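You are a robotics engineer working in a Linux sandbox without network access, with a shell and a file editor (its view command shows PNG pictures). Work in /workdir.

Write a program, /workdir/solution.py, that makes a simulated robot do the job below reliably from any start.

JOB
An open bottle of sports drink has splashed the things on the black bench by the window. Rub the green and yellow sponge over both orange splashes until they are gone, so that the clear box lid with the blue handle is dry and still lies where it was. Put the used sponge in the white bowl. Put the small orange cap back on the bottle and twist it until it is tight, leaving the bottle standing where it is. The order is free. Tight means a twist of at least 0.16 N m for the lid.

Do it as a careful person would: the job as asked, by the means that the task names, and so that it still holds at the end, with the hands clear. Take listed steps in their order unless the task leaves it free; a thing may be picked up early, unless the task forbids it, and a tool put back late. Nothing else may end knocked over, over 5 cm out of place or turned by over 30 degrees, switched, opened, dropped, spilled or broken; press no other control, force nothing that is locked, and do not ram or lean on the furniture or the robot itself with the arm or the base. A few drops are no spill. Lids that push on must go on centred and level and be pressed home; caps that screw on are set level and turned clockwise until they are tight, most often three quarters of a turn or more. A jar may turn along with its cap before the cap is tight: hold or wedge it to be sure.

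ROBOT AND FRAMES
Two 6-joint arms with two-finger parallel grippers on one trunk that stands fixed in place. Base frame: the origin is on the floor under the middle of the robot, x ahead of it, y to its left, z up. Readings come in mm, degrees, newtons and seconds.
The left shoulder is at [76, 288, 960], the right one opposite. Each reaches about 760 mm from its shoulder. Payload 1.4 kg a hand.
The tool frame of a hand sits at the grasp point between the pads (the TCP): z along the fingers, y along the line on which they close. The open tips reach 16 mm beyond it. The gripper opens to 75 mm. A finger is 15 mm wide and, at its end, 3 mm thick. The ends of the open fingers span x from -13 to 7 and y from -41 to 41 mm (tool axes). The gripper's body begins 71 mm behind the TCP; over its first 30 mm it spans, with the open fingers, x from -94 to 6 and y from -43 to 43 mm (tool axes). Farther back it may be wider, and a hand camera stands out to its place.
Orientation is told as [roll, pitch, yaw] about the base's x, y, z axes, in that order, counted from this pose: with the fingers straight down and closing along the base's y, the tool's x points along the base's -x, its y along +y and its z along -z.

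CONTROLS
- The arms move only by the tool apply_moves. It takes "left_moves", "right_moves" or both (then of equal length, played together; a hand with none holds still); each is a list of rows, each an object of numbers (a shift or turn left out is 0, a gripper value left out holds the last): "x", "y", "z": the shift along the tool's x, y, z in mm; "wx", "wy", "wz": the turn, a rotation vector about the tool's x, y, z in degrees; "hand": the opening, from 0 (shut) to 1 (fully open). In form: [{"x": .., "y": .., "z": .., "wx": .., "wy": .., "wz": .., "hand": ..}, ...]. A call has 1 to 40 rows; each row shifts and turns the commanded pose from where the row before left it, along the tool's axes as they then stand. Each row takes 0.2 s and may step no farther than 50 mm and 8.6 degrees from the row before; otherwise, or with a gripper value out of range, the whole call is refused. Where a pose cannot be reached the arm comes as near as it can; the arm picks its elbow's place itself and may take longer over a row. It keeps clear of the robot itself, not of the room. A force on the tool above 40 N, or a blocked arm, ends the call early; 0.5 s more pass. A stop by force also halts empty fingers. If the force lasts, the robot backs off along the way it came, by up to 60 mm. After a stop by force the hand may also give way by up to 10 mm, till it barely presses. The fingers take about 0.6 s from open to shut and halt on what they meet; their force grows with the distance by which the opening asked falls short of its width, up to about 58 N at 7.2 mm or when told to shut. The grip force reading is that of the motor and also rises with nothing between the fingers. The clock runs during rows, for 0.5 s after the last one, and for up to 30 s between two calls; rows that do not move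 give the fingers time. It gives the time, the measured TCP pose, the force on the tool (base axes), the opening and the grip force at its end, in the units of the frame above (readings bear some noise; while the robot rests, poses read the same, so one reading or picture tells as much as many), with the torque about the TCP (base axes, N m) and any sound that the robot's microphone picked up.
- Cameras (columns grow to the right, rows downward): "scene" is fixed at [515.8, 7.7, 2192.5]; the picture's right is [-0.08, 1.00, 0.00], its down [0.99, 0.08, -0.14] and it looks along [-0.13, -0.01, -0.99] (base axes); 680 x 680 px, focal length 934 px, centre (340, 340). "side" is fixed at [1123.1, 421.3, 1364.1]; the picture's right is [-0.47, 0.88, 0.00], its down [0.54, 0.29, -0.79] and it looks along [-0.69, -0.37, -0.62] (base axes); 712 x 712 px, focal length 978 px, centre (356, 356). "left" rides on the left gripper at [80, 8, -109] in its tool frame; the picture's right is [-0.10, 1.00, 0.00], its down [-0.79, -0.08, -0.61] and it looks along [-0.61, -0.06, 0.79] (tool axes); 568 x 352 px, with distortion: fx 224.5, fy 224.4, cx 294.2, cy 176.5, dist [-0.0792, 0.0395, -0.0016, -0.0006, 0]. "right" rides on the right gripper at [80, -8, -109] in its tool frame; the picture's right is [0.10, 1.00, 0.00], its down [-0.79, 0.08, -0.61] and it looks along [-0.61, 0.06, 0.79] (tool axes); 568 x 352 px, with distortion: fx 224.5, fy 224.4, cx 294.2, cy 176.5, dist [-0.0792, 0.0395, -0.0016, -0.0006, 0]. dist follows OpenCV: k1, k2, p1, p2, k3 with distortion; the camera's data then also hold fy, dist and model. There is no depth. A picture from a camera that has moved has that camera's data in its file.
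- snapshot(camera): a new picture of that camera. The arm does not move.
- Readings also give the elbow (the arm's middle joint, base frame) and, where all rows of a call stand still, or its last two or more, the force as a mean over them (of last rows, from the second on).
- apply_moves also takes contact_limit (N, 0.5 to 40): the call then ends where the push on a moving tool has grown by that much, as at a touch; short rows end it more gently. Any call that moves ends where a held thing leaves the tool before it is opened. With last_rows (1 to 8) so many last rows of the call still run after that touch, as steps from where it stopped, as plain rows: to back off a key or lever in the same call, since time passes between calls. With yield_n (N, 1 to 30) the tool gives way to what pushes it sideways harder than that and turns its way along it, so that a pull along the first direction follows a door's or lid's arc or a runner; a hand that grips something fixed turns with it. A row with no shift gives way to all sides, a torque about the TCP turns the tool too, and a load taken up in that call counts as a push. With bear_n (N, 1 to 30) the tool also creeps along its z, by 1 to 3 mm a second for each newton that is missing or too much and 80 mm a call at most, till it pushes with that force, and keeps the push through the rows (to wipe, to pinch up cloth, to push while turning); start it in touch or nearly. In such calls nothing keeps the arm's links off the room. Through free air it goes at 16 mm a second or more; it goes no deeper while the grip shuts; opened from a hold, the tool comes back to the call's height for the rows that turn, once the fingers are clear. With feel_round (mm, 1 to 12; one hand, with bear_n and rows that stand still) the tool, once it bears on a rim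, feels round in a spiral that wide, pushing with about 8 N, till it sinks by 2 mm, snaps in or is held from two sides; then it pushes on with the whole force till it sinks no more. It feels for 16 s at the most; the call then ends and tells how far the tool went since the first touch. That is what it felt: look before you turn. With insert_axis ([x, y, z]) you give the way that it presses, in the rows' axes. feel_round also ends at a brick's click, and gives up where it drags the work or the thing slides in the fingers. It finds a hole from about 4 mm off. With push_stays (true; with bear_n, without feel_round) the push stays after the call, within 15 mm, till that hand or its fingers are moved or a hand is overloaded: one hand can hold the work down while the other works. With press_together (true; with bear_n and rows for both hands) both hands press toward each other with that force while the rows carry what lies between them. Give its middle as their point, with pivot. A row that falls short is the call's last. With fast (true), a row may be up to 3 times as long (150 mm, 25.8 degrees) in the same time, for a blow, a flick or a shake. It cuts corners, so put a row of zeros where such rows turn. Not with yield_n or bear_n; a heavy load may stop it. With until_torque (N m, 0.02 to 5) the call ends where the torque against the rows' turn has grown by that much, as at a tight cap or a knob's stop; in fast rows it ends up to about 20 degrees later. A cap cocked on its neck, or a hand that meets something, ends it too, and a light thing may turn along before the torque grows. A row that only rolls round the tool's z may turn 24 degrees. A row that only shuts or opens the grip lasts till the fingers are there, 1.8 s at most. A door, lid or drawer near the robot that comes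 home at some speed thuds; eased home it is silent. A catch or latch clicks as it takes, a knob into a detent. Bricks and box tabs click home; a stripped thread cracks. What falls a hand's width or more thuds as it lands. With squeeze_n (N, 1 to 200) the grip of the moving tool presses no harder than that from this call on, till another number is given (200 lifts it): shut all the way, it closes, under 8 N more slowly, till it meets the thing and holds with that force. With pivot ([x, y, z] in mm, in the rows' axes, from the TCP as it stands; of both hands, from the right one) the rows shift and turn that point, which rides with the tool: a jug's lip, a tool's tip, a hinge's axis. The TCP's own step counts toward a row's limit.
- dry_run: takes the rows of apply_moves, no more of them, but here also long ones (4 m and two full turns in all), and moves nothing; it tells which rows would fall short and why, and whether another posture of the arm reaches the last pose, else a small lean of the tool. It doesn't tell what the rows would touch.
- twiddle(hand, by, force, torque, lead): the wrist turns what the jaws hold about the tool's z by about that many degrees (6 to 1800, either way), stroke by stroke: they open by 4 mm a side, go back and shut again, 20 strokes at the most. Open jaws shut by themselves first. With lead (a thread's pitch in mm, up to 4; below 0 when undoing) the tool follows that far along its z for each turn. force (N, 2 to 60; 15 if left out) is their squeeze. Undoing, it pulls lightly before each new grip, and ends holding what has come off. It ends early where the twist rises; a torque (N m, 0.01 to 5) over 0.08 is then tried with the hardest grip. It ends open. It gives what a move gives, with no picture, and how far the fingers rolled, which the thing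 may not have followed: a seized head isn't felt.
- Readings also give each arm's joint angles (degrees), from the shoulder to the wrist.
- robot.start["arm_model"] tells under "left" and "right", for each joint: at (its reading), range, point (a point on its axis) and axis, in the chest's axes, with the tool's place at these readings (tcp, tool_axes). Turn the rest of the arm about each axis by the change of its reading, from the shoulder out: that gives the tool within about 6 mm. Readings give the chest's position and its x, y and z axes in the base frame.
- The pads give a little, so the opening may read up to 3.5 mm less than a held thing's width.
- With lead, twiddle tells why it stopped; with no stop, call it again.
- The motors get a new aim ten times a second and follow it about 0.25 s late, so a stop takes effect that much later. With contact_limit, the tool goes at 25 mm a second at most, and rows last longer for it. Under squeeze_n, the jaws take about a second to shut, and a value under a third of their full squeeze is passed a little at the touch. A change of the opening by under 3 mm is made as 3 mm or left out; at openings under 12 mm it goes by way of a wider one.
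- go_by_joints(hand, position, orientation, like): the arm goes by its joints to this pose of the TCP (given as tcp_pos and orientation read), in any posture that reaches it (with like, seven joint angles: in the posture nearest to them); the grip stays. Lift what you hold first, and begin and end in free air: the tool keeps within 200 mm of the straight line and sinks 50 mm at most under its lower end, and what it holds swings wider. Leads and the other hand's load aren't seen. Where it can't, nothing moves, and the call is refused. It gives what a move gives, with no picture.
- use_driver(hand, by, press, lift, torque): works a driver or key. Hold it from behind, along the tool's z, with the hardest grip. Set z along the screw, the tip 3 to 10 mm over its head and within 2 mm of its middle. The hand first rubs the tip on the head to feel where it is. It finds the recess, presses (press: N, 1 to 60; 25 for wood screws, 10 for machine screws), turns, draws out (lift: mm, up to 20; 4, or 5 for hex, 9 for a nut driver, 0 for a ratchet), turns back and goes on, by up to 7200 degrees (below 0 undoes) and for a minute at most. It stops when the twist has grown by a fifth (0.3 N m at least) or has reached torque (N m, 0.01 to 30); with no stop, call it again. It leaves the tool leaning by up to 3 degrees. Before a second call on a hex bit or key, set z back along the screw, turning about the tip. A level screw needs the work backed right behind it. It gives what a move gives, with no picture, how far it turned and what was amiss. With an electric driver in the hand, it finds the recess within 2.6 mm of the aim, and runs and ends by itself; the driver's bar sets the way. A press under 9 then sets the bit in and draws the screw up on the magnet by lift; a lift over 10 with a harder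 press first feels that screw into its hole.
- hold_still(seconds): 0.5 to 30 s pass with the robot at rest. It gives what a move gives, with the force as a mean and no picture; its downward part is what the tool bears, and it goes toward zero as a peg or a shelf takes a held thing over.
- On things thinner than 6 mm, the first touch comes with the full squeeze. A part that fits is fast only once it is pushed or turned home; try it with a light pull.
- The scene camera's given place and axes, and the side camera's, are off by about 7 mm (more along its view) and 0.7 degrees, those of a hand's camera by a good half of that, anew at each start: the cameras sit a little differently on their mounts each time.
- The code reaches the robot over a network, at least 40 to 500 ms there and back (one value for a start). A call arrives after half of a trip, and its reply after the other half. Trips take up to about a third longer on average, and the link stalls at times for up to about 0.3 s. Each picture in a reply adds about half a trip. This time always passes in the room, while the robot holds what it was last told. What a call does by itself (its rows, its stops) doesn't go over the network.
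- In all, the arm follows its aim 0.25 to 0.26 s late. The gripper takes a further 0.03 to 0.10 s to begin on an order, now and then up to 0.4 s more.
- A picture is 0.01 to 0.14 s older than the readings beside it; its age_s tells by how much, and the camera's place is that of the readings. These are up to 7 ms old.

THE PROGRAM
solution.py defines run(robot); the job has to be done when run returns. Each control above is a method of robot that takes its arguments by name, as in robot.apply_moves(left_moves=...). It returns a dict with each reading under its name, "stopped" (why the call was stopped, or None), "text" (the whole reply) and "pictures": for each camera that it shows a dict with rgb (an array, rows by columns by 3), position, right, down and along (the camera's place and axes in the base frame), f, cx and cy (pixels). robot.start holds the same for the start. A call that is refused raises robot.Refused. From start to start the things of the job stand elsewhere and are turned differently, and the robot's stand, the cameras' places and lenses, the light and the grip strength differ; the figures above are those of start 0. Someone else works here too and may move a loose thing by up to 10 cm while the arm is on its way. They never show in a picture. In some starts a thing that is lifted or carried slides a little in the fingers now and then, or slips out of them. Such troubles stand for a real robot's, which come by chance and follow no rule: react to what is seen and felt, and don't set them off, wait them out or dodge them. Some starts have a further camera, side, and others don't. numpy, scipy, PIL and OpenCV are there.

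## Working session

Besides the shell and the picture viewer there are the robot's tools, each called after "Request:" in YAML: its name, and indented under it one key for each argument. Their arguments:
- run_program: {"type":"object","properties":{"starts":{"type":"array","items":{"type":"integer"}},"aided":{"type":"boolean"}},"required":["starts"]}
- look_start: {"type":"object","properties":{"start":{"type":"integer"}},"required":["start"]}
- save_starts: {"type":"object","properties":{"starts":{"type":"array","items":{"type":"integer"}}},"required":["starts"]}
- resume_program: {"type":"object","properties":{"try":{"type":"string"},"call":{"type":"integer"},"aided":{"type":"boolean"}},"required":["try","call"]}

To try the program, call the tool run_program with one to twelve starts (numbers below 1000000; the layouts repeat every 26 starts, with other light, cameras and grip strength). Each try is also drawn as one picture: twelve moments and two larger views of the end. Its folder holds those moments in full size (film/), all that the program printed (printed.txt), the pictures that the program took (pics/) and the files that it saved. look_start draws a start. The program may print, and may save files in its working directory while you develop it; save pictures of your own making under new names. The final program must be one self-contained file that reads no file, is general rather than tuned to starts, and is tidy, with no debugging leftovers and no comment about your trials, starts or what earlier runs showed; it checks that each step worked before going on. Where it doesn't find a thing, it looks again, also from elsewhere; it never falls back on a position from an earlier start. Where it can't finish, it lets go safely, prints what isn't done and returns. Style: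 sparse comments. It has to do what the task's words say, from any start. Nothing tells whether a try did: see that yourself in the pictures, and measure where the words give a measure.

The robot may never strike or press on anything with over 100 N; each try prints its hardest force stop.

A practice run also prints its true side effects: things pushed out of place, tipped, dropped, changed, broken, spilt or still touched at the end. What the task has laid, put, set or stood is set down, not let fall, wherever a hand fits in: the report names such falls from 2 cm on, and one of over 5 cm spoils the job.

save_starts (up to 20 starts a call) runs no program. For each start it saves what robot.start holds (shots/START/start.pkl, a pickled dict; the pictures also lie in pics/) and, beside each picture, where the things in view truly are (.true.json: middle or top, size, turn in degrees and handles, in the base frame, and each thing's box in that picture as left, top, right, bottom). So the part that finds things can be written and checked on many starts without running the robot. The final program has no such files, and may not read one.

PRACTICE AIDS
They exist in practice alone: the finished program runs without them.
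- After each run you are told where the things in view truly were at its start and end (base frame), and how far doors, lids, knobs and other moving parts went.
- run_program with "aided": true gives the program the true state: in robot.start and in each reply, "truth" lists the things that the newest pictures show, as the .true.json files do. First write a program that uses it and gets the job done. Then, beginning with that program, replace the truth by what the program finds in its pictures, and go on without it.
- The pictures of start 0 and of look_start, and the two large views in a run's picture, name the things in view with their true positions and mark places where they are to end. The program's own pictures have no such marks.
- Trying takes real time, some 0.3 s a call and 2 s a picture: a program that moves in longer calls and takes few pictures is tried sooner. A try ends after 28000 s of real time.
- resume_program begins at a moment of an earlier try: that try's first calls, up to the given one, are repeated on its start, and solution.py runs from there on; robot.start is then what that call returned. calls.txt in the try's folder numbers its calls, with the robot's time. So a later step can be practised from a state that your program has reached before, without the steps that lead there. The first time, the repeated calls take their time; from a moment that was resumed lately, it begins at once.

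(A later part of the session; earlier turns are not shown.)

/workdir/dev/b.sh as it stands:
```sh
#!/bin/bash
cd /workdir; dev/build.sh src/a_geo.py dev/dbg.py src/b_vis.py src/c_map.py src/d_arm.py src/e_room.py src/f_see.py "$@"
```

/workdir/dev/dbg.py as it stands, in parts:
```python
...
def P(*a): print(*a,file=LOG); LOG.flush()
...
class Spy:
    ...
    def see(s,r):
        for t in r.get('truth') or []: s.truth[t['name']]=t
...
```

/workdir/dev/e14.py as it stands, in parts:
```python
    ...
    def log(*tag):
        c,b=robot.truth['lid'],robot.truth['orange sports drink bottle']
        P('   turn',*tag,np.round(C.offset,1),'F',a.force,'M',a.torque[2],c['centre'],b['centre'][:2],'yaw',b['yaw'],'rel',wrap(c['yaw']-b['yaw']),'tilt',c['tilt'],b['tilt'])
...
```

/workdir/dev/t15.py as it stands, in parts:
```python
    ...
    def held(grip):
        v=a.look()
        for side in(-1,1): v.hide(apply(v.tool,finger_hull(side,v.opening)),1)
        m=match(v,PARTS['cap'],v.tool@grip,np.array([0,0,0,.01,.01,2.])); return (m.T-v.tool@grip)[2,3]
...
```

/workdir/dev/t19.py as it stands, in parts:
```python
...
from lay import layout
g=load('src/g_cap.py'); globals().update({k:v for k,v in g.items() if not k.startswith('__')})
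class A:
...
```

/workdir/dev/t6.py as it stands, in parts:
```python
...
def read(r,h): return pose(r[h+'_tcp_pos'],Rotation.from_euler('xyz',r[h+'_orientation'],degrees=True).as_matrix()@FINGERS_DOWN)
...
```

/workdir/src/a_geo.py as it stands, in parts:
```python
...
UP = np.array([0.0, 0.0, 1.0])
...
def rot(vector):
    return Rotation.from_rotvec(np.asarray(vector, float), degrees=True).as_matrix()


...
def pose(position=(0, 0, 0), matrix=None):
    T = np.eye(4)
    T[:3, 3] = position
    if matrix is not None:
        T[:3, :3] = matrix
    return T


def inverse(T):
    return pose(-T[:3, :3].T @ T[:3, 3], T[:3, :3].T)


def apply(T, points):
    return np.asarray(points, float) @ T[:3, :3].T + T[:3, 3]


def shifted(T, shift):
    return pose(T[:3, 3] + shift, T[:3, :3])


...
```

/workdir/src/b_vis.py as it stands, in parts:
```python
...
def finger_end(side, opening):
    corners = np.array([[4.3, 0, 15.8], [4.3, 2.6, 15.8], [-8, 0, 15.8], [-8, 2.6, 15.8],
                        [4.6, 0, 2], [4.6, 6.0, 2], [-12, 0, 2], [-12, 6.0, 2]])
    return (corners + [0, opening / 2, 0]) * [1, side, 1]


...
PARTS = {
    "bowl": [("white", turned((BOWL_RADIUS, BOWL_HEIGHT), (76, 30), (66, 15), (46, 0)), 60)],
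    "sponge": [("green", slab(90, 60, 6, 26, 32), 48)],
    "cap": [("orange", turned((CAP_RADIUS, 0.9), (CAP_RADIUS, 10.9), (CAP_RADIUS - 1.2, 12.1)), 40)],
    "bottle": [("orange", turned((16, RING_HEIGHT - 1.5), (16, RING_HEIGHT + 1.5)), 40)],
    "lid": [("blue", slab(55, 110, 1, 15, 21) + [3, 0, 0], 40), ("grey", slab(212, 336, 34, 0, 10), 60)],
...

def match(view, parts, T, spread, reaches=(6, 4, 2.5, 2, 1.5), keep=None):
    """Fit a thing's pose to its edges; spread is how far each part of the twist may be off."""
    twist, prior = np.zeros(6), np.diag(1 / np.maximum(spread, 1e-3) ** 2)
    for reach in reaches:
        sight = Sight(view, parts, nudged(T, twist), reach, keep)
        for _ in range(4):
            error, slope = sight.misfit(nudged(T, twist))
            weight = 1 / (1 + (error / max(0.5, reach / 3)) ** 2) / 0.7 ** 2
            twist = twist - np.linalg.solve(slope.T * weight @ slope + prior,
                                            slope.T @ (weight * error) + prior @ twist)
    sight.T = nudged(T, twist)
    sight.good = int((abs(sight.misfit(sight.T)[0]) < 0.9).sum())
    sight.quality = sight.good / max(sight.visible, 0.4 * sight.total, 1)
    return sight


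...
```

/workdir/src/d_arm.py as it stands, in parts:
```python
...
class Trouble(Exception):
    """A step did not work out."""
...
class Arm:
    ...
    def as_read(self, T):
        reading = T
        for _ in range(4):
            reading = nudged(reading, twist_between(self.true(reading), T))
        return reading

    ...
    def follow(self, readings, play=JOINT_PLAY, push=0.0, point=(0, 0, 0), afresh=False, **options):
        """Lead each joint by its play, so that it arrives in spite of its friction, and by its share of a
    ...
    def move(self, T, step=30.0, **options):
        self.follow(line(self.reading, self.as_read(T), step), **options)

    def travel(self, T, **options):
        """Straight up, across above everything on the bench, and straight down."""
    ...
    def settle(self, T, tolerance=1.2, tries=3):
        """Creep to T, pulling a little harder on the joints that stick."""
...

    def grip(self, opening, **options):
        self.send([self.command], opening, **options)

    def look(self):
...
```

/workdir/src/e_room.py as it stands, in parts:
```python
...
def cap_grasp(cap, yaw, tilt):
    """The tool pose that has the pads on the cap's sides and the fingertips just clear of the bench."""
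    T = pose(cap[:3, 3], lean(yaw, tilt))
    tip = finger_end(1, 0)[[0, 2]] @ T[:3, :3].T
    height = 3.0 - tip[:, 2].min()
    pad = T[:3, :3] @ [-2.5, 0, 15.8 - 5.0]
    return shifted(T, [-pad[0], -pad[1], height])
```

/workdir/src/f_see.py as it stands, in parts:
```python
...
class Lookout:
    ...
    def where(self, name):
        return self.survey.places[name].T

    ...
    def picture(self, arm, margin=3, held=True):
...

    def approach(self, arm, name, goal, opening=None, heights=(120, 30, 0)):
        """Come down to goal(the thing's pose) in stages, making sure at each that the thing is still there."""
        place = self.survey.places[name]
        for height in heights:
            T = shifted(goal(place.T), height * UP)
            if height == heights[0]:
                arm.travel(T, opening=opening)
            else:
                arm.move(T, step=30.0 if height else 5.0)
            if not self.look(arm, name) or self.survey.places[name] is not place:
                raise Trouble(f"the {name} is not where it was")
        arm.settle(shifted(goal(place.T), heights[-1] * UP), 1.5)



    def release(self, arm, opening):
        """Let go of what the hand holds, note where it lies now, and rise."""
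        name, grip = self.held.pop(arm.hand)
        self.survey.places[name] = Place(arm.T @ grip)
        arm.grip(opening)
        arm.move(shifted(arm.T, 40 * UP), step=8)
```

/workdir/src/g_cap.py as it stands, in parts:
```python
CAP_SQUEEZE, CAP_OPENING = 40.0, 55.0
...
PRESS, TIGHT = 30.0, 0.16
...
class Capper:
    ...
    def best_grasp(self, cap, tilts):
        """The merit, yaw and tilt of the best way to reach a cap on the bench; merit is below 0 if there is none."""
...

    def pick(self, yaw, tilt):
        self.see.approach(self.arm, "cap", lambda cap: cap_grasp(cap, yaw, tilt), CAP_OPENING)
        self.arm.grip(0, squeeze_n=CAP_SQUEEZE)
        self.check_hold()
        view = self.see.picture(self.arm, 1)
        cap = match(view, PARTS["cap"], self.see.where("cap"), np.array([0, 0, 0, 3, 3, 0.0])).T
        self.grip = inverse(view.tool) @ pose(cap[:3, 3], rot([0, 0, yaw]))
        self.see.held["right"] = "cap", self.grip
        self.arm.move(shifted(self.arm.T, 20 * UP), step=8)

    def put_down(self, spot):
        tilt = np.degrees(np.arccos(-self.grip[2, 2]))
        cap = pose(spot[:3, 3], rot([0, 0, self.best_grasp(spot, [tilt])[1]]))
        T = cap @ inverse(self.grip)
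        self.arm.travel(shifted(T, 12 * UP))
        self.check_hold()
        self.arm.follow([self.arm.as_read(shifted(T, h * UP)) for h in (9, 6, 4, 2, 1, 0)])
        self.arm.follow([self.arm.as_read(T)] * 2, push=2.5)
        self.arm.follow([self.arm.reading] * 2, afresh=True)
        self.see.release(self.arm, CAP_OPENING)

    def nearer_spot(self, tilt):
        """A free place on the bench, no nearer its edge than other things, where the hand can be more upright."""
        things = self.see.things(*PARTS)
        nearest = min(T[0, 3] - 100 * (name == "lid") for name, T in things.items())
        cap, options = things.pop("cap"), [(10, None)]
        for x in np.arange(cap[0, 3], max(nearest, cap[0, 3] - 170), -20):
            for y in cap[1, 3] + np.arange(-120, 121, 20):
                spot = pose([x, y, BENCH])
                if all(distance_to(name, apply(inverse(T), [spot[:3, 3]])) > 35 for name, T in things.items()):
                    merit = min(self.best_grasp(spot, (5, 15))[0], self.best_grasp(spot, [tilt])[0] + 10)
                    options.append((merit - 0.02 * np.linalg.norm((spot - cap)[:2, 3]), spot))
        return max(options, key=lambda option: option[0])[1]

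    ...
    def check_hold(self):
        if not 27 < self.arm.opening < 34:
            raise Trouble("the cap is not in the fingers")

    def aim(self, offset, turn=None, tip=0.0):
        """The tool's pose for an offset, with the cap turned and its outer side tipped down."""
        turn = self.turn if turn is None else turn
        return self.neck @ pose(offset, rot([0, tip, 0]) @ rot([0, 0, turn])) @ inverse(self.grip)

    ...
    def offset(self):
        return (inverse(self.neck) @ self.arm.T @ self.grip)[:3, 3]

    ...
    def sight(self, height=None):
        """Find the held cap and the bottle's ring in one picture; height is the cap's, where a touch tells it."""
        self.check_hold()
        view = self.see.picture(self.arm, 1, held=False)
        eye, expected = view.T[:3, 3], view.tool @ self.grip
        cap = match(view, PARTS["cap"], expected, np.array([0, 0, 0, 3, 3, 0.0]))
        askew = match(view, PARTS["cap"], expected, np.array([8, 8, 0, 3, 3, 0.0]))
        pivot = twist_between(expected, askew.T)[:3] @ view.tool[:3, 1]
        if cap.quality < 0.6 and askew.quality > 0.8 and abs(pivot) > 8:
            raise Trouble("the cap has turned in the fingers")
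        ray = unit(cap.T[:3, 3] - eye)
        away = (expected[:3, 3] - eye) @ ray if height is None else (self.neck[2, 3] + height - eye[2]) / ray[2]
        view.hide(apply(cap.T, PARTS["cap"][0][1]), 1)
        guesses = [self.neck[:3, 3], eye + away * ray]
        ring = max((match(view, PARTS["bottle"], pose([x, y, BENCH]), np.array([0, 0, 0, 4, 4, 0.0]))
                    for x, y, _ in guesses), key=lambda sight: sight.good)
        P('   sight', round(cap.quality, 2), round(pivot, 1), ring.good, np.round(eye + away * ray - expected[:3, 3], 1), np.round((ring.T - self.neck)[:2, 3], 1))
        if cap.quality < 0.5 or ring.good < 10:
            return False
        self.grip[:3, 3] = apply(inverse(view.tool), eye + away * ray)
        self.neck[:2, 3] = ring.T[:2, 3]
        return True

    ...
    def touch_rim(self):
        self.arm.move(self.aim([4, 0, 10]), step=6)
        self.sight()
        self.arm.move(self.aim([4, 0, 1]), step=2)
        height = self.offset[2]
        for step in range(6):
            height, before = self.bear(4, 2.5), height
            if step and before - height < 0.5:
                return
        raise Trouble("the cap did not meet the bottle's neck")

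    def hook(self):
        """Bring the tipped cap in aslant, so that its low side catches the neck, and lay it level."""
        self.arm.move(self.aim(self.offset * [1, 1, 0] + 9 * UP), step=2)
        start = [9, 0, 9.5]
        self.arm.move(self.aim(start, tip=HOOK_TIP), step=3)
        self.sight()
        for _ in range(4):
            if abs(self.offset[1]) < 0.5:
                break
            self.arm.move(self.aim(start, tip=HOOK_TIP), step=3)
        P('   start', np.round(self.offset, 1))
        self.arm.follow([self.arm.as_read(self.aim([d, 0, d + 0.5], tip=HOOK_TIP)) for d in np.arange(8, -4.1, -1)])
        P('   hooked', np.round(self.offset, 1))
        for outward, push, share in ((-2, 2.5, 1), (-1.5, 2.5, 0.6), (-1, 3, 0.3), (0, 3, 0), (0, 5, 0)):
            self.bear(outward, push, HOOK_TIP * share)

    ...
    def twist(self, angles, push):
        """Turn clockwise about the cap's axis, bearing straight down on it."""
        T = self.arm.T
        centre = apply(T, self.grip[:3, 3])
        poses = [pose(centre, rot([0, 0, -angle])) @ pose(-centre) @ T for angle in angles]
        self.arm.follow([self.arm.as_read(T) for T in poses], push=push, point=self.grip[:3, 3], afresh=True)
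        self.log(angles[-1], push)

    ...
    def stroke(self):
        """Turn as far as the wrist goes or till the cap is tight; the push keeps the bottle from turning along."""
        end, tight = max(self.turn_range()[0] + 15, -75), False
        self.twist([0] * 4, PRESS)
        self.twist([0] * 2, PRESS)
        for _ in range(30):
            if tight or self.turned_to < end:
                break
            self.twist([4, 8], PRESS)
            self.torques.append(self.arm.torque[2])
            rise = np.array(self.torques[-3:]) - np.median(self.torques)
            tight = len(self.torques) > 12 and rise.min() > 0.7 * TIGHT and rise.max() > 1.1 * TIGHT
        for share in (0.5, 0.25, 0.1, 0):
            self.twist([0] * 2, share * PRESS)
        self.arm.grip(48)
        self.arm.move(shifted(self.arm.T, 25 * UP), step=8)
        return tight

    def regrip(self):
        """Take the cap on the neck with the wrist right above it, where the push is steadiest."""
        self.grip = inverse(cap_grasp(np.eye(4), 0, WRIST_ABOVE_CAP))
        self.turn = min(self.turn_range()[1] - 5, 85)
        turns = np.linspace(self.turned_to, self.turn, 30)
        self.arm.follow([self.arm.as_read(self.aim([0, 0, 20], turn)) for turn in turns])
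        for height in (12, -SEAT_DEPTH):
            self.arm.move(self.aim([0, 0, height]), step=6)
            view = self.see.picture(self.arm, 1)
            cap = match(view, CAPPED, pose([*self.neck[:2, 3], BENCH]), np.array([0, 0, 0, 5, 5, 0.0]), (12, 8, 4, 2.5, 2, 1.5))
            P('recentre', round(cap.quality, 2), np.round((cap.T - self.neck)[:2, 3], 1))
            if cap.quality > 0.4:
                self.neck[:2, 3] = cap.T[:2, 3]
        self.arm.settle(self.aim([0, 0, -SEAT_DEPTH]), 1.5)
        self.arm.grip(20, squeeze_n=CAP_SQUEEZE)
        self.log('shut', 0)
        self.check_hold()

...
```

Request:
run_program:
  starts: [3,5,20,10,22,18]
  aided: true

```text
start 3: the program crashed; ended at 48 s after 27 calls; force stops 0; side effects: none; picture: runs/022_start3/film.png
truly, at the start (base frame, mm): sponge middle [448.0, 71.0, 456.0]; plastic bowl middle [451.0, -83.0, 463.0], turned 1.0 degrees; orange sports drink bottle middle [503.0, -317.0, 546.0], turned -159.0 degrees; lid middle [580.0, -200.0, 447.0], turned 90.0 degrees
truly, at the end (base frame, mm): sponge middle [448.0, 71.0, 456.0]; plastic bowl middle [451.0, -83.0, 463.0], turned 1.0 degrees; orange sports drink bottle middle [503.0, -317.0, 546.0], turned -159.0 degrees; lid middle [594.0, -197.0, 447.0], turned 90.0 degrees; window bench middle [522.0, 187.0, 220.0], turned 90.0 degrees; bench box carry handle middle [533.0, 330.0, 458.0], turned to -0.0 degrees (shut 0.0, open 92.0); box lid middle [520.0, 330.0, 447.0], turned 90.0 degrees
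truly, parts that move: bench box carry handle turns from 0 (shut) to 92 (open) degrees: -0 at the start, -0 to -0 on the way, -0 at the end
Traceback (most recent call last):
  File "solution.py", line 1075, in run
    L.look_from_above(); C=Capper(L); C.fetch(); robot.watch=['lid','orange sports drink bottle']; C.seat()
                                      ~~~~~~~^^
  File "solution.py", line 885, in fetch
    self.pick(yaw, tilt)
    ~~~~~~~~~^^^^^^^^^^^
  File "solution.py", line 844, in pick
    self.check_hold()
    ~~~~~~~~~~~~~~~^^
  File "solution.py", line 892, in check_hold
    raise Trouble("the cap is not in the fingers")
<run_path>.Trouble: the cap is not in the fingers

start 5: the program ran to its end; ended at 232 s after 139 calls; force stops 0; side effects: none; picture: runs/022_start5/film.png
truly, at the start (base frame, mm): sponge middle [491.0, 133.0, 456.0]; plastic bowl middle [489.0, -27.0, 463.0], turned -87.0 degrees; orange sports drink bottle middle [407.0, -173.0, 546.0], turned -3.0 degrees; bench box carry handle middle [483.0, 380.0, 458.0], turned to -0.0 degrees (shut 0.0, open 92.0); box lid middle [470.0, 380.0, 447.0], turned 90.0 degrees; lid middle [530.0, -150.0, 447.0], turned 90.0 degrees
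truly, at the end (base frame, mm): sponge middle [491.0, 133.0, 456.0]; plastic bowl middle [489.0, -27.0, 463.0], turned -87.0 degrees; orange sports drink bottle middle [405.0, -173.0, 546.0], turned -7.0 degrees; lid middle [405.0, -173.0, 650.0], turned -148.0 degrees; bench box carry handle middle [483.0, 380.0, 458.0], turned to -0.0 degrees (shut 0.0, open 92.0); box lid middle [470.0, 380.0, 447.0], turned 90.0 degrees
truly, parts that move: bench box carry handle turns from 0 (shut) to 92 (open) degrees: -0 at the start, -0 to -0 on the way, -0 at the end

start 20: the program ran to its end; ended at 225 s after 139 calls; force stops 0; side effects: none; picture: runs/022_start20/film.png
truly, at the start (base frame, mm): sponge middle [488.0, 95.0, 456.0]; plastic bowl middle [519.0, -69.0, 463.0], turned -177.0 degrees; orange sports drink bottle middle [493.0, -288.0, 546.0], turned -12.0 degrees
truly, at the end (base frame, mm): sponge middle [488.0, 95.0, 456.0]; plastic bowl middle [519.0, -69.0, 463.0], turned -177.0 degrees; orange sports drink bottle middle [493.0, -286.0, 546.0], turned -19.0 degrees; lid middle [493.0, -286.0, 650.0], turned -123.0 degrees; bench box carry handle middle [533.0, 330.0, 458.0], turned to -0.0 degrees (shut 0.0, open 92.0); box lid middle [520.0, 330.0, 447.0], turned 90.0 degrees
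truly, parts that move: bench box carry handle turns from 0 (shut) to 92 (open) degrees: -0 at the start, -0 to -0 on the way, -0 at the end; bench box right latch turns from 0 (shut) to 150 (open) degrees: 148 at the start, 148 to 148 on the way, 148 at the end

start 10: the program ran to its end; ended at 155 s after 116 calls; force stops 0; side effects: none; picture: runs/022_start10/film.png
truly, at the start (base frame, mm): sponge middle [427.0, 144.0, 456.0]; plastic bowl middle [470.0, -10.0, 463.0], turned 90.0 degrees; orange sports drink bottle middle [408.0, -163.0, 546.0], turned -115.0 degrees; lid middle [530.0, -150.0, 447.0], turned 90.0 degrees
truly, at the end (base frame, mm): sponge middle [427.0, 144.0, 456.0]; plastic bowl middle [470.0, -10.0, 463.0], turned 90.0 degrees; orange sports drink bottle middle [404.0, -162.0, 546.0], turned -121.0 degrees; lid middle [404.0, -162.0, 650.0], turned -114.0 degrees; bench box carry handle middle [483.0, 380.0, 458.0], turned to -0.0 degrees (shut 0.0, open 92.0); box lid middle [470.0, 380.0, 447.0], turned 90.0 degrees
truly, parts that move: bench box carry handle turns from 0 (shut) to 92 (open) degrees: -0 at the start, -0 to -0 on the way, -0 at the end

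start 22: the program ran to its end; ended at 175 s after 119 calls; force stops 0; side effects: none; picture: runs/022_start22/film.png
truly, at the start (base frame, mm): sponge middle [440.0, 142.0, 456.0]; plastic bowl middle [458.0, -6.0, 463.0], turned -89.0 degrees; orange sports drink bottle middle [438.0, -221.0, 546.0], turned -110.0 degrees; lid middle [530.0, -150.0, 447.0], turned 90.0 degrees; bench box carry handle middle [483.0, 380.0, 458.0], turned to -0.0 degrees (shut 0.0, open 92.0)
truly, at the end (base frame, mm): sponge middle [440.0, 142.0, 456.0]; plastic bowl middle [458.0, -6.0, 463.0], turned -89.0 degrees; orange sports drink bottle middle [436.0, -220.0, 546.0], turned -115.0 degrees; lid middle [436.0, -220.0, 650.0], turned -58.0 degrees; bench box carry handle middle [483.0, 380.0, 458.0], turned to -0.0 degrees (shut 0.0, open 92.0); box lid middle [470.0, 380.0, 447.0], turned 90.0 degrees
truly, parts that move: bench box carry handle turns from 0 (shut) to 92 (open) degrees: -0 at the start, -0 to -0 on the way, -0 at the end

start 18: the program ran to its end; ended at 151 s after 119 calls; force stops 0; side effects: none; picture: runs/022_start18/film.png
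truly, at the start (base frame, mm): sponge middle [392.0, 75.0, 456.0]; plastic bowl middle [537.0, -63.0, 463.0], turned 87.0 degrees; orange sports drink bottle middle [450.0, -250.0, 546.0], turned 146.0 degrees
truly, at the end (base frame, mm): sponge middle [392.0, 75.0, 456.0]; plastic bowl middle [537.0, -63.0, 463.0], turned 87.0 degrees; orange sports drink bottle middle [448.0, -250.0, 546.0], turned 143.0 degrees; lid middle [448.0, -250.0, 650.0], turned -77.0 degrees; bench box carry handle middle [483.0, 330.0, 458.0], turned to -0.0 degrees (shut 0.0, open 92.0); box lid middle [470.0, 330.0, 447.0], turned 90.0 degrees
truly, parts that move: bench box carry handle turns from 0 (shut) to 92 (open) degrees: -0 at the start, -0 to -0 on the way, -0 at the end; bench box right latch turns from 0 (shut) to 150 (open) degrees: 148 at the start, 148 to 148 on the way, 148 at the end
```

```bash
cd /workdir; for s in 5 20 10 22 18; do echo == $s; grep "TORQ\|recentre\|SEAT\|turn end\|turn seated\|^grasp\|sight" runs/022_start$s/log.txt | cut -c1-250 | sed 's/\.0\([],]\| \)/\1/g; s/, /,/g'; done; sed -n '/^truth/,$p' runs/022_start3/log.txt | cut -c1-170
```

```text
== 5
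grasp 33.9686362420227 70 40
grasp 55 0 15
   sight 0.79 -2.3 24 [-0. -0. -0.] [0.4 1.3]
   sight 0.93 -2.2 21 [ 0.1 -0.3  0.3] [-0.2 -0.4]
SEAT 0 False [6.2 0.1 0. ]
   sight 0.93 -2 22 [-0.  0.  0.] [-0.3 -0.3]
   sight 0.86 -1 16 [-0.1  0.9 -0.9] [-4.1 -1.2]
SEAT 1 True [-0.1 -0.2 -6.5]
   turn seated [-0.1 -0.2 -6.5] F [1.2 0.1 5.1] M -0.03 [402,-175,653] [404,-174] yaw -1 rel 127 tilt 1 1
recentre 1 [3.2 0.5]
recentre 0.9 [0.3 0.1]
TORQUES [0.14,0.15,0.13,0.11,0.1,0.11,0.08,0.07,0.13,0.07,0.08,0.09,0.08,0.05,0.04,0.05,0.05,0.03,0.01,0.01,-0.03,0,0.14,0.08,0.11,0.13,0.14,0.1,0.07,0.11,0.13,0.13,0.18,0.23,0.25,0.26,0.34]
   turn end [-1.7  2.1 16.6] F [ 1.9  1.5 -3.7] M -0.01 [405,-173,650] [405,-173] yaw -7 rel -141 tilt 0 0
== 20
grasp 36.63963170234489 10 30
grasp 53.132164055141395 50 15
   sight 1 -1 25 [-0.1  0.   0. ] [ 0.5 -0.7]
   sight 1 -1.1 20 [ 0.  -1.7  1.7] [ 0.8 -0.7]
SEAT 0 False [ 2.1 -1.7  0. ]
   sight 0.93 1.2 22 [-0.1  0.1  0.1] [-0.1  2.4]
   sight 0.88 2.2 15 [ 0.4  0.6 -0.9] [-2.6 -0.5]
SEAT 1 True [ 0.  -0.2 -6.5]
   turn seated [ 0.  -0.2 -6.5] F [0.2 0.4 6.9] M 0.04 [491,-288,653] [492,-288] yaw -12 rel 158 tilt 1 0
recentre 0.94 [ 1.8 -2. ]
recentre 0.75 [ 0.1 -0.2]
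TORQUES [0.08,0.12,0.07,0.1,0.12,0.09,0.04,0.13,0.1,0.06,0.13,0.11,0.09,0.11,0.11,0.09,0.12,0.01,0.14,0.12,0.11,0.12,0.09,0.09,0.09,0.06,0.03,0.09,0.1,0.07,0.08,0.14,0.18,0.25,0.24,0.36]
   turn end [-1.9  4.  15.3] F [ 2.7 -0.6 -2.1] M 0 [493,-286,650] [493,-286] yaw -19 rel -104 tilt 0 0
== 10
grasp 51.53287829432244 40 20
   sight 0.96 -1.5 26 [0.1 0.  0. ] [0.3 1. ]
   sight 0.89 -1.5 24 [-0.4  1.2 -1. ] [0.2 0.2]
SEAT 0 False [2.1 1.  0. ]
   sight 0.81 -2.4 23 [-0.1 -0.1 -0.1] [-1.5  0.3]
   sight 0.7 -3.2 19 [ 0.   0.3 -0.2] [-2.6 -0.2]
SEAT 1 True [-0.1 -0.4 -6.5]
   turn seated [-0.1 -0.4 -6.5] F [-0.5 -0.2  6.5] M -0.04 [404,-163,653] [404,-163] yaw -117 rel -86 tilt 0 0
recentre 0.81 [ 0.6 -0.9]
recentre 0.71 [0.2 0.1]
TORQUES [0.07,0.11,0.1,0.07,0.11,0.08,0.1,0.1,0.11,0.02,0.11,0.06,0.02,0.07,0.09,0.06,0.11,0.08,0.08,0.09,0.09,0.07,0.08,0.11,0.1,0.09,0.06,0.08,0.12,0.1,0.12,0.13,0.17,0.29,0.24,0.21]
   turn end [-1.2  0.2 15.6] F [ 2.2  0.3 -3.1] M 0.02 [404,-162,650] [404,-162] yaw -121 rel 7 tilt 0 0
== 22
grasp 50.74961643109925 -20 20
   sight 0.92 -2.3 25 [-0.4 -0.   0.1] [0.7 1.2]
   sight 1 -1.7 25 [-0.3  1.5 -1.2] [-0.2 -0.4]
SEAT 0 False [ 2.9  1.2 -0. ]
   sight 0.96 -2.9 24 [ 0. -0. -0.] [-0.5 -0.2]
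   sight 0.78 -3.3 18 [ 0.1  0.3 -0.4] [-1.5 -1.1]
SEAT 1 True [-0.1  0.2 -6.5]
   turn seated [-0.1  0.2 -6.5] F [ 4.8 -0.1  7.5] M 0.06 [436,-221,653] [436,-221] yaw -111 rel -42 tilt 0 0
recentre 1 [0.1 0.3]
recentre 0.79 [0.2 0.7]
TORQUES [0.08,0.14,0.06,0.06,0.09,0.08,0.12,0.06,0.1,0.08,0.08,0.05,0.08,0.04,0.08,0.11,0.08,0.08,0.06,0.07,0.08,0.11,0.04,0.1,0.09,0.08,0.08,0.05,0.1,0.07,0.07,0.09,0.22,0.27,0.32]
   turn end [ 0.1 -0.7 15.5] F [ 2.3  0.7 -2.2] M 0.02 [436,-220,650] [436,-220] yaw -115 rel 57 tilt 0 0
== 18
grasp 30.4213040962206 -10 20
   sight 1 -0.7 26 [-0.5  0.   0.1] [1.3 1.1]
   sight 1 -0.7 24 [-0.2  2.6 -2.3] [-0.2 -0.2]
SEAT 0 False [4.7 1.8 0. ]
   sight 0.74 -4 25 [-0.1 -0.1 -0.1] [-0.2 -0.7]
   sight 0.74 -3.6 18 [-0.   0.6 -0.5] [-4.  -0.5]
SEAT 1 True [-0.3  0.3 -6.5]
   turn seated [-0.3  0.3 -6.5] F [-1.6  0.8  5. ] M -0.01 [446,-251,653] [447,-250] yaw 146 rel 46 tilt 1 1
recentre 0.88 [2.4 0.1]
recentre 0.77 [ 0.3 -0. ]
TORQUES [0.03,0.08,0.12,0.09,0.11,0.12,0.07,0.11,0.14,0.11,0.11,0.06,0.04,0.06,0.1,0.08,0.08,0.06,0.05,0.05,0.07,0.04,0.11,0.07,0.08,0.15,0.12,0.14,0.11,0.14,0.1,0.11,0.16,0.27,0.34,0.37]
   turn end [-2.6  0.5 13.7] F [ 2.6 -0.1 -3.2] M -0.02 [448,-250,650] [448,-250] yaw 143 rel 140 tilt 0 0
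truth {'bowl': ([451.0, -83.0, 463.0], 1.0), 'sponge': ([448.0, 71.0, 456.0], None), 'bottle': ([503.0, -317.0, 546.0], -159.0), 'cap': ([580.0, -200.0, 447.0], 90.0), 'l
#16 snap scene
    pred bowl 0.92 55 60 [ -1.8  -0.3  -0.6 -15.2   6.9   4.7]
    cand bowl 0.94 1.0 [452. -80.] True
    cand bowl 0.59 0.2 [488. 236.] False
    pred sponge 0.15 7 48 [ 0.1 -0.2 -0.  -4.4 -2.3  0.3]
    cand sponge 0.94 0.98 [449.  75.] True
    pred cap 0.22 9 40 [ 0.  -0.1 -0.1 -7.9  0.1 -1.1]
    cand cap 0.91 0.85 [ 580. -196.] True
    cand cap 0.58 0.35 [566. 228.] False
    pred bottle 0.62 25 40 [ 0.1 -1.9 -0.1 -4.8  0.9 -1.5]
    cand bottle 0.58 0.65 [ 504. -314.] True
    cand bottle 0.45 0.5 [540. 236.] False
    pred lid 0.39 16 41 [-0.5 -0.  -0.  -4.8  8.6  1.3]
    cand lid 0.57 0.26 [413.  60.] False
    cand lid 0.56 0.33 [497. 309.] True
grasp 44.8 10 35
#17  r 9  t34 [569.3 -206.9 765.5] [0.2 -30 12.3] F [1.1 0.7 0.8] M [-0.07 0.1 -0.01] op 54.8 0.1   
#18  r 10  t36 [567.8 -205 572.9] [0.2 -29.9 12.8] F [-4.1 -0.8 3.9] M [-0.07 0.06 0.01] op 54.8 0.0   
#19 snap right
    pred cap 0.88 29 33 [ 0.  -0.2  0.5  3.   1.2 -2.7]
#20  r 7  t39 [568.4 -206.5 483] [0.1 -30 12.5] F [-4.3 -0.9 3.9] M [-0.07 0.07 0.01] op 54.8 0.0   
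#21 snap right
    pred cap 0.8 32 40 [ 0.1 -0.7  0.8  1.3 -0.7 -3.5]
#22  r 10  t42 [569.6 -206.6 452.8] [0.1 -30.3 12.5] F [-2.9 -0.1 3.8] M [0.02 0.01 -0.01] op 54.8 0.0   
#23 snap right
    pred cap 0.8 32 40 [-0.2 -0.6 -1.1  2.5 -0.  -4.2]
#24  r 5  t44 [568.7 -207.9 450.2] [0.2 -30.1 12.7] F [-3.3 0.1 3] M [0.01 0.03 -0.03] op 54.8 0.1   
#25  r 2  t44 [569.8 -206.2 450.2] [0.3 -30.7 12.6] F [-3 -0.3 3.9] M [-0.05 0.01 0.03] op 54.8 0.0   
#26  r 2  t46 [569.1 -207.1 450] [0.5 -30.5 12.5] F [-2 0 3.6] M [-0.01 0 -0.06] op 54.8 0.1   
#27  r 1 {'squeeze_n': 40.0} t48 [569.1 -206.8 449.8] [0.5 -30.5 12.5] F [0.4 0.4 0.4] M [0 0.02 0.03] op 0.0 13.5   
```

```bash
cd /workdir; python - <<'E'
s=open('src/d_arm.py').read()
s=s.replace('''    def grip(self, opening''','''    def feel_down(self, T, push=2.5, point=(0, 0, 0), steps=6):
        """Sink along the plumb line through T till the tool rests on something."""
        for step in range(steps):
            before = self.T[2, 3]
            self.follow([self.as_read(shifted(T, (before - 1 - T[2, 3]) * UP))] * 3, push=push, point=point)
            P('   feel', np.round(self.T[:3, 3] - T[:3, 3], 1))
            if step and before - self.T[2, 3] < 0.5:
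                return
        raise Trouble("the hand met nothing where it should have")

    def grip(self, opening''')
open('src/d_arm.py','w').write(s)

s=open('src/f_see.py').read()
old=s[s.index("    def approach(self"):s.index("    def release(self")]
new='''    def approach(self, arm, name, goal, opening=None):
        """Come down toward goal(the thing's pose) in stages, making sure at each that the thing is still there."""
        place = self.survey.places[name]
        for height in (120, 30):
            T = shifted(goal(place.T), height * UP)
            if height > 100:
                arm.travel(T, opening=opening)
            else:
                arm.move(T)
            if name not in self.look(arm) or self.survey.places[name] is not place:
                raise Trouble(f"the {name} is not where it was")

'''
s=s.replace(old,new)
open('src/f_see.py','w').write(s)

s=open('src/g_cap.py').read()
old=s[s.index("    def pick(self"):s.index("    def nearer_spot(self")]
new='''    def pick(self, yaw, tilt):
        """The fingertips first touch the bench: the camera's height then tells how far off the cap is."""
        arm, cap = self.arm, self.see.where("cap")
        self.see.approach(arm, "cap", lambda cap: cap_grasp(cap, yaw, tilt), CAP_OPENING)
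        arm.move(cap_grasp(self.see.where("cap"), yaw, tilt), step=5)
        arm.feel_down(cap_grasp(self.see.where("cap"), yaw, tilt))
        view = self.see.picture(arm)
        bench = apply(view.tool, finger_end(1, 0))[:, 2].min()
        cap = match(view, PARTS["cap"], pose([*self.see.where("cap")[:2, 3], bench]), flat(8), WIDE)
        P('  pick', round(cap.quality, 2), np.round((cap.T - self.see.where("cap"))[:3, 3], 1))
        if cap.quality < 0.4:
            raise Trouble("the cap is not where it was")
        arm.move(shifted(cap_grasp(cap.T, yaw, tilt), UP), step=3)
        arm.settle(cap_grasp(cap.T, yaw, tilt), 1.5)
        arm.grip(0, squeeze_n=CAP_SQUEEZE)
        self.check_hold()
        view = self.see.picture(arm, 1)
        cap = match(view, PARTS["cap"], cap.T, flat(3)).T
        self.grip = inverse(view.tool) @ pose(cap[:3, 3], rot([0, 0, yaw]))
        P('  grip', np.round((self.grip - inverse(cap_grasp(np.eye(4), 0, tilt)))[:3, 3], 1), arm.opening)
        self.see.held["right"] = "cap", self.grip
        arm.move(shifted(arm.T, 20 * UP), step=8)

    def put_down(self, spot):
        tilt = np.degrees(np.arccos(-self.grip[2, 2]))
        T = pose(spot[:3, 3], rot([0, 0, self.best_grasp(spot, [tilt])[1]])) @ inverse(self.grip)
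        self.arm.travel(shifted(T, 20 * UP))
        self.check_hold()
        self.arm.move(shifted(T, 3 * UP), step=5)
        self.arm.feel_down(T)
        self.see.release(self.arm, CAP_OPENING)

'''
s=s.replace(old,new).replace("arm, cap = self.arm, self.see.where(\"cap\")","arm = self.arm")
old=s[s.index("        height = self.offset[2]\n        for step in range(6)"):s.index("    def hook(self")]
s=s.replace(old,'''        self.arm.feel_down(self.aim([4, 0, 0]), point=self.grip[:3, 3])

''')
s=s.replace("np.array([0, 0, 0, 3, 3, 0.0])","flat(3)").replace("np.array([0, 0, 0, 4, 4, 0.0])","flat(4)").replace("np.array([0, 0, 0, 5, 5, 0.0]), (12, 8, 4, 2.5, 2, 1.5)","flat(5), WIDE")
s=s.replace('''        for share in (0.5, 0.25, 0.1, 0):''','''        if tight:
            self.twist([4, 8], PRESS)
        for share in (0.5, 0.25, 0.1, 0):''')
open('src/g_cap.py','w').write(s)

s=open('src/b_vis.py').read()
s=s.replace('''def match(view, parts, T, spread, reaches=(6, 4, 2.5, 2, 1.5), keep=None):''','''NARROW, WIDE = (6, 4, 2.5, 2, 1.5), (12, 8, 4, 2.5, 2, 1.5)


def flat(spread):
    """The spread of a thing that can only slide."""
    return np.array([0, 0, 0, spread, spread, 0.0])


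def match(view, parts, T, spread, reaches=NARROW, keep=None):''')
open('src/b_vis.py','w').write(s)
s=open('src/e_room.py').read()
s=s.replace("height = 3.0 - tip","height = 2.0 - tip")
open('src/e_room.py','w').write(s)
s=open('src/f_see.py').read()
s=s.replace('''        arm.grip(opening)
        arm.move(shifted(arm.T, 40''','''        arm.follow([arm.reading] * 2, afresh=True)
        arm.grip(opening)
        arm.move(shifted(arm.T, 40''')
open('src/f_see.py','w').write(s)
E
dev/b.sh src/g_cap.py dev/e14.py
```

```text
1106 solution.py
```

Request:
run_program:
  starts: [3,29,31,9]
  aided: true

```text
start 3: the program ran to its end; ended at 268 s after 181 calls; force stops 0; side effects: none; picture: runs/023_start3/film.png
truly, at the start (base frame, mm): sponge middle [448.0, 71.0, 456.0]; plastic bowl middle [451.0, -83.0, 463.0], turned 1.0 degrees; orange sports drink bottle middle [503.0, -317.0, 546.0], turned -159.0 degrees; lid middle [580.0, -200.0, 447.0], turned 90.0 degrees
truly, at the end (base frame, mm): sponge middle [448.0, 71.0, 456.0]; plastic bowl middle [451.0, -83.0, 463.0], turned 1.0 degrees; orange sports drink bottle middle [503.0, -303.0, 546.0], turned 137.0 degrees; lid middle [503.0, -303.0, 650.0], turned 157.0 degrees; bench box carry handle middle [533.0, 330.0, 458.0], turned to -0.0 degrees (shut 0.0, open 92.0); box lid middle [520.0, 330.0, 447.0], turned 90.0 degrees
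truly, parts that move: bench box carry handle turns from 0 (shut) to 92 (open) degrees: -0 at the start, -0 to -0 on the way, -0 at the end; bench box right latch turns from 0 (shut) to 150 (open) degrees: 148 at the start, 148 to 148 on the way, 148 at the end

start 29: the program ran to its end; ended at 273 s after 171 calls; force stops 0; side effects: none; picture: runs/023_start29/film.png
truly, at the start (base frame, mm): sponge middle [448.0, 71.0, 456.0]; plastic bowl middle [451.0, -83.0, 463.0], turned 1.0 degrees; orange sports drink bottle middle [503.0, -317.0, 546.0], turned -159.0 degrees; lid middle [580.0, -200.0, 447.0], turned 90.0 degrees
truly, at the end (base frame, mm): sponge middle [448.0, 71.0, 456.0]; plastic bowl middle [451.0, -83.0, 463.0], turned 1.0 degrees; orange sports drink bottle middle [501.0, -305.0, 546.0], turned 143.0 degrees; lid middle [501.0, -305.0, 650.0], turned 166.0 degrees; bench box carry handle middle [533.0, 330.0, 458.0], turned to -0.0 degrees (shut 0.0, open 92.0); box lid middle [520.0, 330.0, 447.0], turned 90.0 degrees
truly, parts that move: bench box carry handle turns from 0 (shut) to 92 (open) degrees: -0 at the start, -0 to -0 on the way, -0 at the end; bench box right latch turns from 0 (shut) to 150 (open) degrees: 148 at the start, 148 to 148 on the way, 148 at the end

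start 31: the program ran to its end; ended at 243 s after 145 calls; force stops 0; side effects: none; picture: runs/023_start31/film.png
truly, at the start (base frame, mm): sponge middle [491.0, 133.0, 456.0]; plastic bowl middle [489.0, -27.0, 463.0], turned -87.0 degrees; orange sports drink bottle middle [407.0, -173.0, 546.0], turned -3.0 degrees; lid middle [530.0, -150.0, 447.0], turned 90.0 degrees
truly, at the end (base frame, mm): sponge middle [491.0, 133.0, 456.0]; plastic bowl middle [444.0, -55.0, 463.0], turned -88.0 degrees; orange sports drink bottle middle [402.0, -173.0, 546.0], turned -8.0 degrees; lid middle [402.0, -173.0, 650.0], turned -144.0 degrees; bench box carry handle middle [483.0, 380.0, 458.0], turned to -0.0 degrees (shut 0.0, open 92.0); box lid middle [470.0, 380.0, 447.0], turned 90.0 degrees
truly, parts that move: bench box carry handle turns from 0 (shut) to 92 (open) degrees: -0 at the start, -0 to -0 on the way, -0 at the end

start 9: the program ran to its end; ended at 166 s after 122 calls; force stops 0; side effects: none; picture: runs/023_start9/film.png
truly, at the start (base frame, mm): sponge middle [439.0, 28.0, 456.0]; plastic bowl middle [452.0, -124.0, 463.0], turned 172.0 degrees; orange sports drink bottle middle [406.0, -277.0, 546.0], turned -30.0 degrees; lid middle [480.0, -250.0, 447.0], turned 90.0 degrees
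truly, at the end (base frame, mm): sponge middle [439.0, 28.0, 456.0]; plastic bowl middle [452.0, -124.0, 463.0], turned 172.0 degrees; orange sports drink bottle middle [400.0, -273.0, 546.0], turned -47.0 degrees; lid middle [400.0, -273.0, 650.0], turned -74.0 degrees; bench box carry handle middle [433.0, 280.0, 458.0], turned to -0.0 degrees (shut 0.0, open 92.0); box lid middle [420.0, 280.0, 447.0], turned 90.0 degrees; storage box middle [420.0, 600.0, 520.0], turned 180.0 degrees
truly, parts that move: bench box carry handle turns from 0 (shut) to 92 (open) degrees: -0 at the start, -0 to -0 on the way, -0 at the end; bench box right latch turns from 0 (shut) to 150 (open) degrees: 148 at the start, 148 to 148 on the way, 148 at the end
```

```bash
cd /workdir; cat > dev/cs.sh <<'E'
#!/bin/bash
for d in /workdir/runs/$1*; do echo == $d; grep "TORQ\|SEAT\|turn end\|turn seated\|^grasp\|  pick\|  grip\|NEW" $d/log.txt | grep -v "SEAT 0 F" | sed 's/\.0\([],]\| \)/\1/g; s/, /,/g; s/TORQUES.*\(\(,[^,]*\)\{6\}\)$/TQ \1/' | cut -c1-150 | tail -n +6; done
E
chmod +x dev/cs.sh; dev/cs.sh 023; grep "   feel" runs/023_start3/log.txt
```

```text
== /workdir/runs/023_start29
grasp 42.3 10 40
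  pick 0.88 [ 2.4  1.1 -3.5]
  grip [-2.5 -0.5  1.5] 30.3
grasp 54.4 30 15
  pick 1 [0.3 0.3 0.7]
  grip [-1.5 -0.1 -0.2] 30.6
SEAT 1 True [-0.2  0.  -6.5]
   turn seated [-0.2  0.  -6.5] F [-0.7  0.4  7.6] M 0.1 [498,-316,653] [497,-316] yaw -160 rel -67 tilt 0 0
TQ ,0.3,0.31,0.25,0.29,0.37,0.44]
   turn end [-3.5  2.3 14.8] F [ 4.   0.1 -2.6] M 0.01 [501,-305,650] [501,-305] yaw 143 rel 23 tilt 0 0
== /workdir/runs/023_start3
grasp 44.8 10 35
  pick 0.8 [ 4.7  0.7 -5.9]
  grip [-1.7 -0.2  1.4] 30.2
grasp 50.02368172431864 80 20
  pick 0.88 [ 1.1 -1.7 -0.8]
  grip [-0.5 -0.1 -0.5] 30.7
SEAT 1 False [-3.6  0.2 -0. ]
SEAT 2 True [ 0.1  0.3 -6.5]
   turn seated [ 0.1  0.3 -6.5] F [ 0.3 -0.1  6.3] M 0.02 [502,-316,653] [502,-316] yaw -160 rel -70 tilt 0 0
TQ ,0.19,0.23,0.19,0.28,0.34,0.46]
   turn end [-8.4 -2.  15. ] F [ 3.9 -0.8 -3. ] M -0.02 [503,-303,650] [503,-303] yaw 137 rel 20 tilt 0 0
== /workdir/runs/023_start31
grasp 33.28484050722772 70 40
  pick 0.82 [ 0.5 -1.7 -1.1]
  grip [-2.3 -0.1  2. ] 30.2
grasp 55 0 15
  pick 0.88 [ 1.8  0.3 -2.2]
  grip [ 0.2 -0.2 -0.6] 30.5
SEAT 1 True [-0.2  0.3 -6.5]
   turn seated [-0.2  0.3 -6.5] F [ 2.9 -0.3  4.9] M 0 [402,-174,653] [402,-174] yaw -3 rel 131 tilt 0 0
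TQ ,0.09,0.08,0.15,0.2,0.24,0.32]
   turn end [-3.   3.7 14.7] F [ 2.4  0.2 -3.3] M 0.01 [402,-173,650] [402,-173] yaw -8 rel -136 tilt 0 0
== /workdir/runs/023_start9
grasp 34.407580089645826 -30 0
  pick 0.9 [ 2.9  2.3 -2.2]
  grip [-2.5 -0.1 -0.1] 30.7
SEAT 1 True [-3.   1.2 -6.6]
   turn seated [-3.   1.2 -6.6] F [1.8 0.9 8.9] M 0.07 [403,-278,653] [402,-278] yaw -30 rel -121 tilt 0 0
TQ ,0.1,0.2,0.21,0.22,0.28,0.28]
   turn end [-1.4  3.1 19.6] F [ 3.1  0.4 -3.3] M -0.01 [400,-273,650] [400,-273] yaw -47 rel -27 tilt 0 0
   feel [-9.2 -0.8 -6.7]
   feel [-6.3 -0.7 -7.1]
   feel [-1.4 -0.7  1. ]
   feel [-1.6  0.7  1. ]
   feel [-5.2 -1.  -2.6]
   feel [-5.   0.2 -2.5]
   feel [-1.9  0.1 -0.5]
   feel [-2.3  0.4 -1. ]
```

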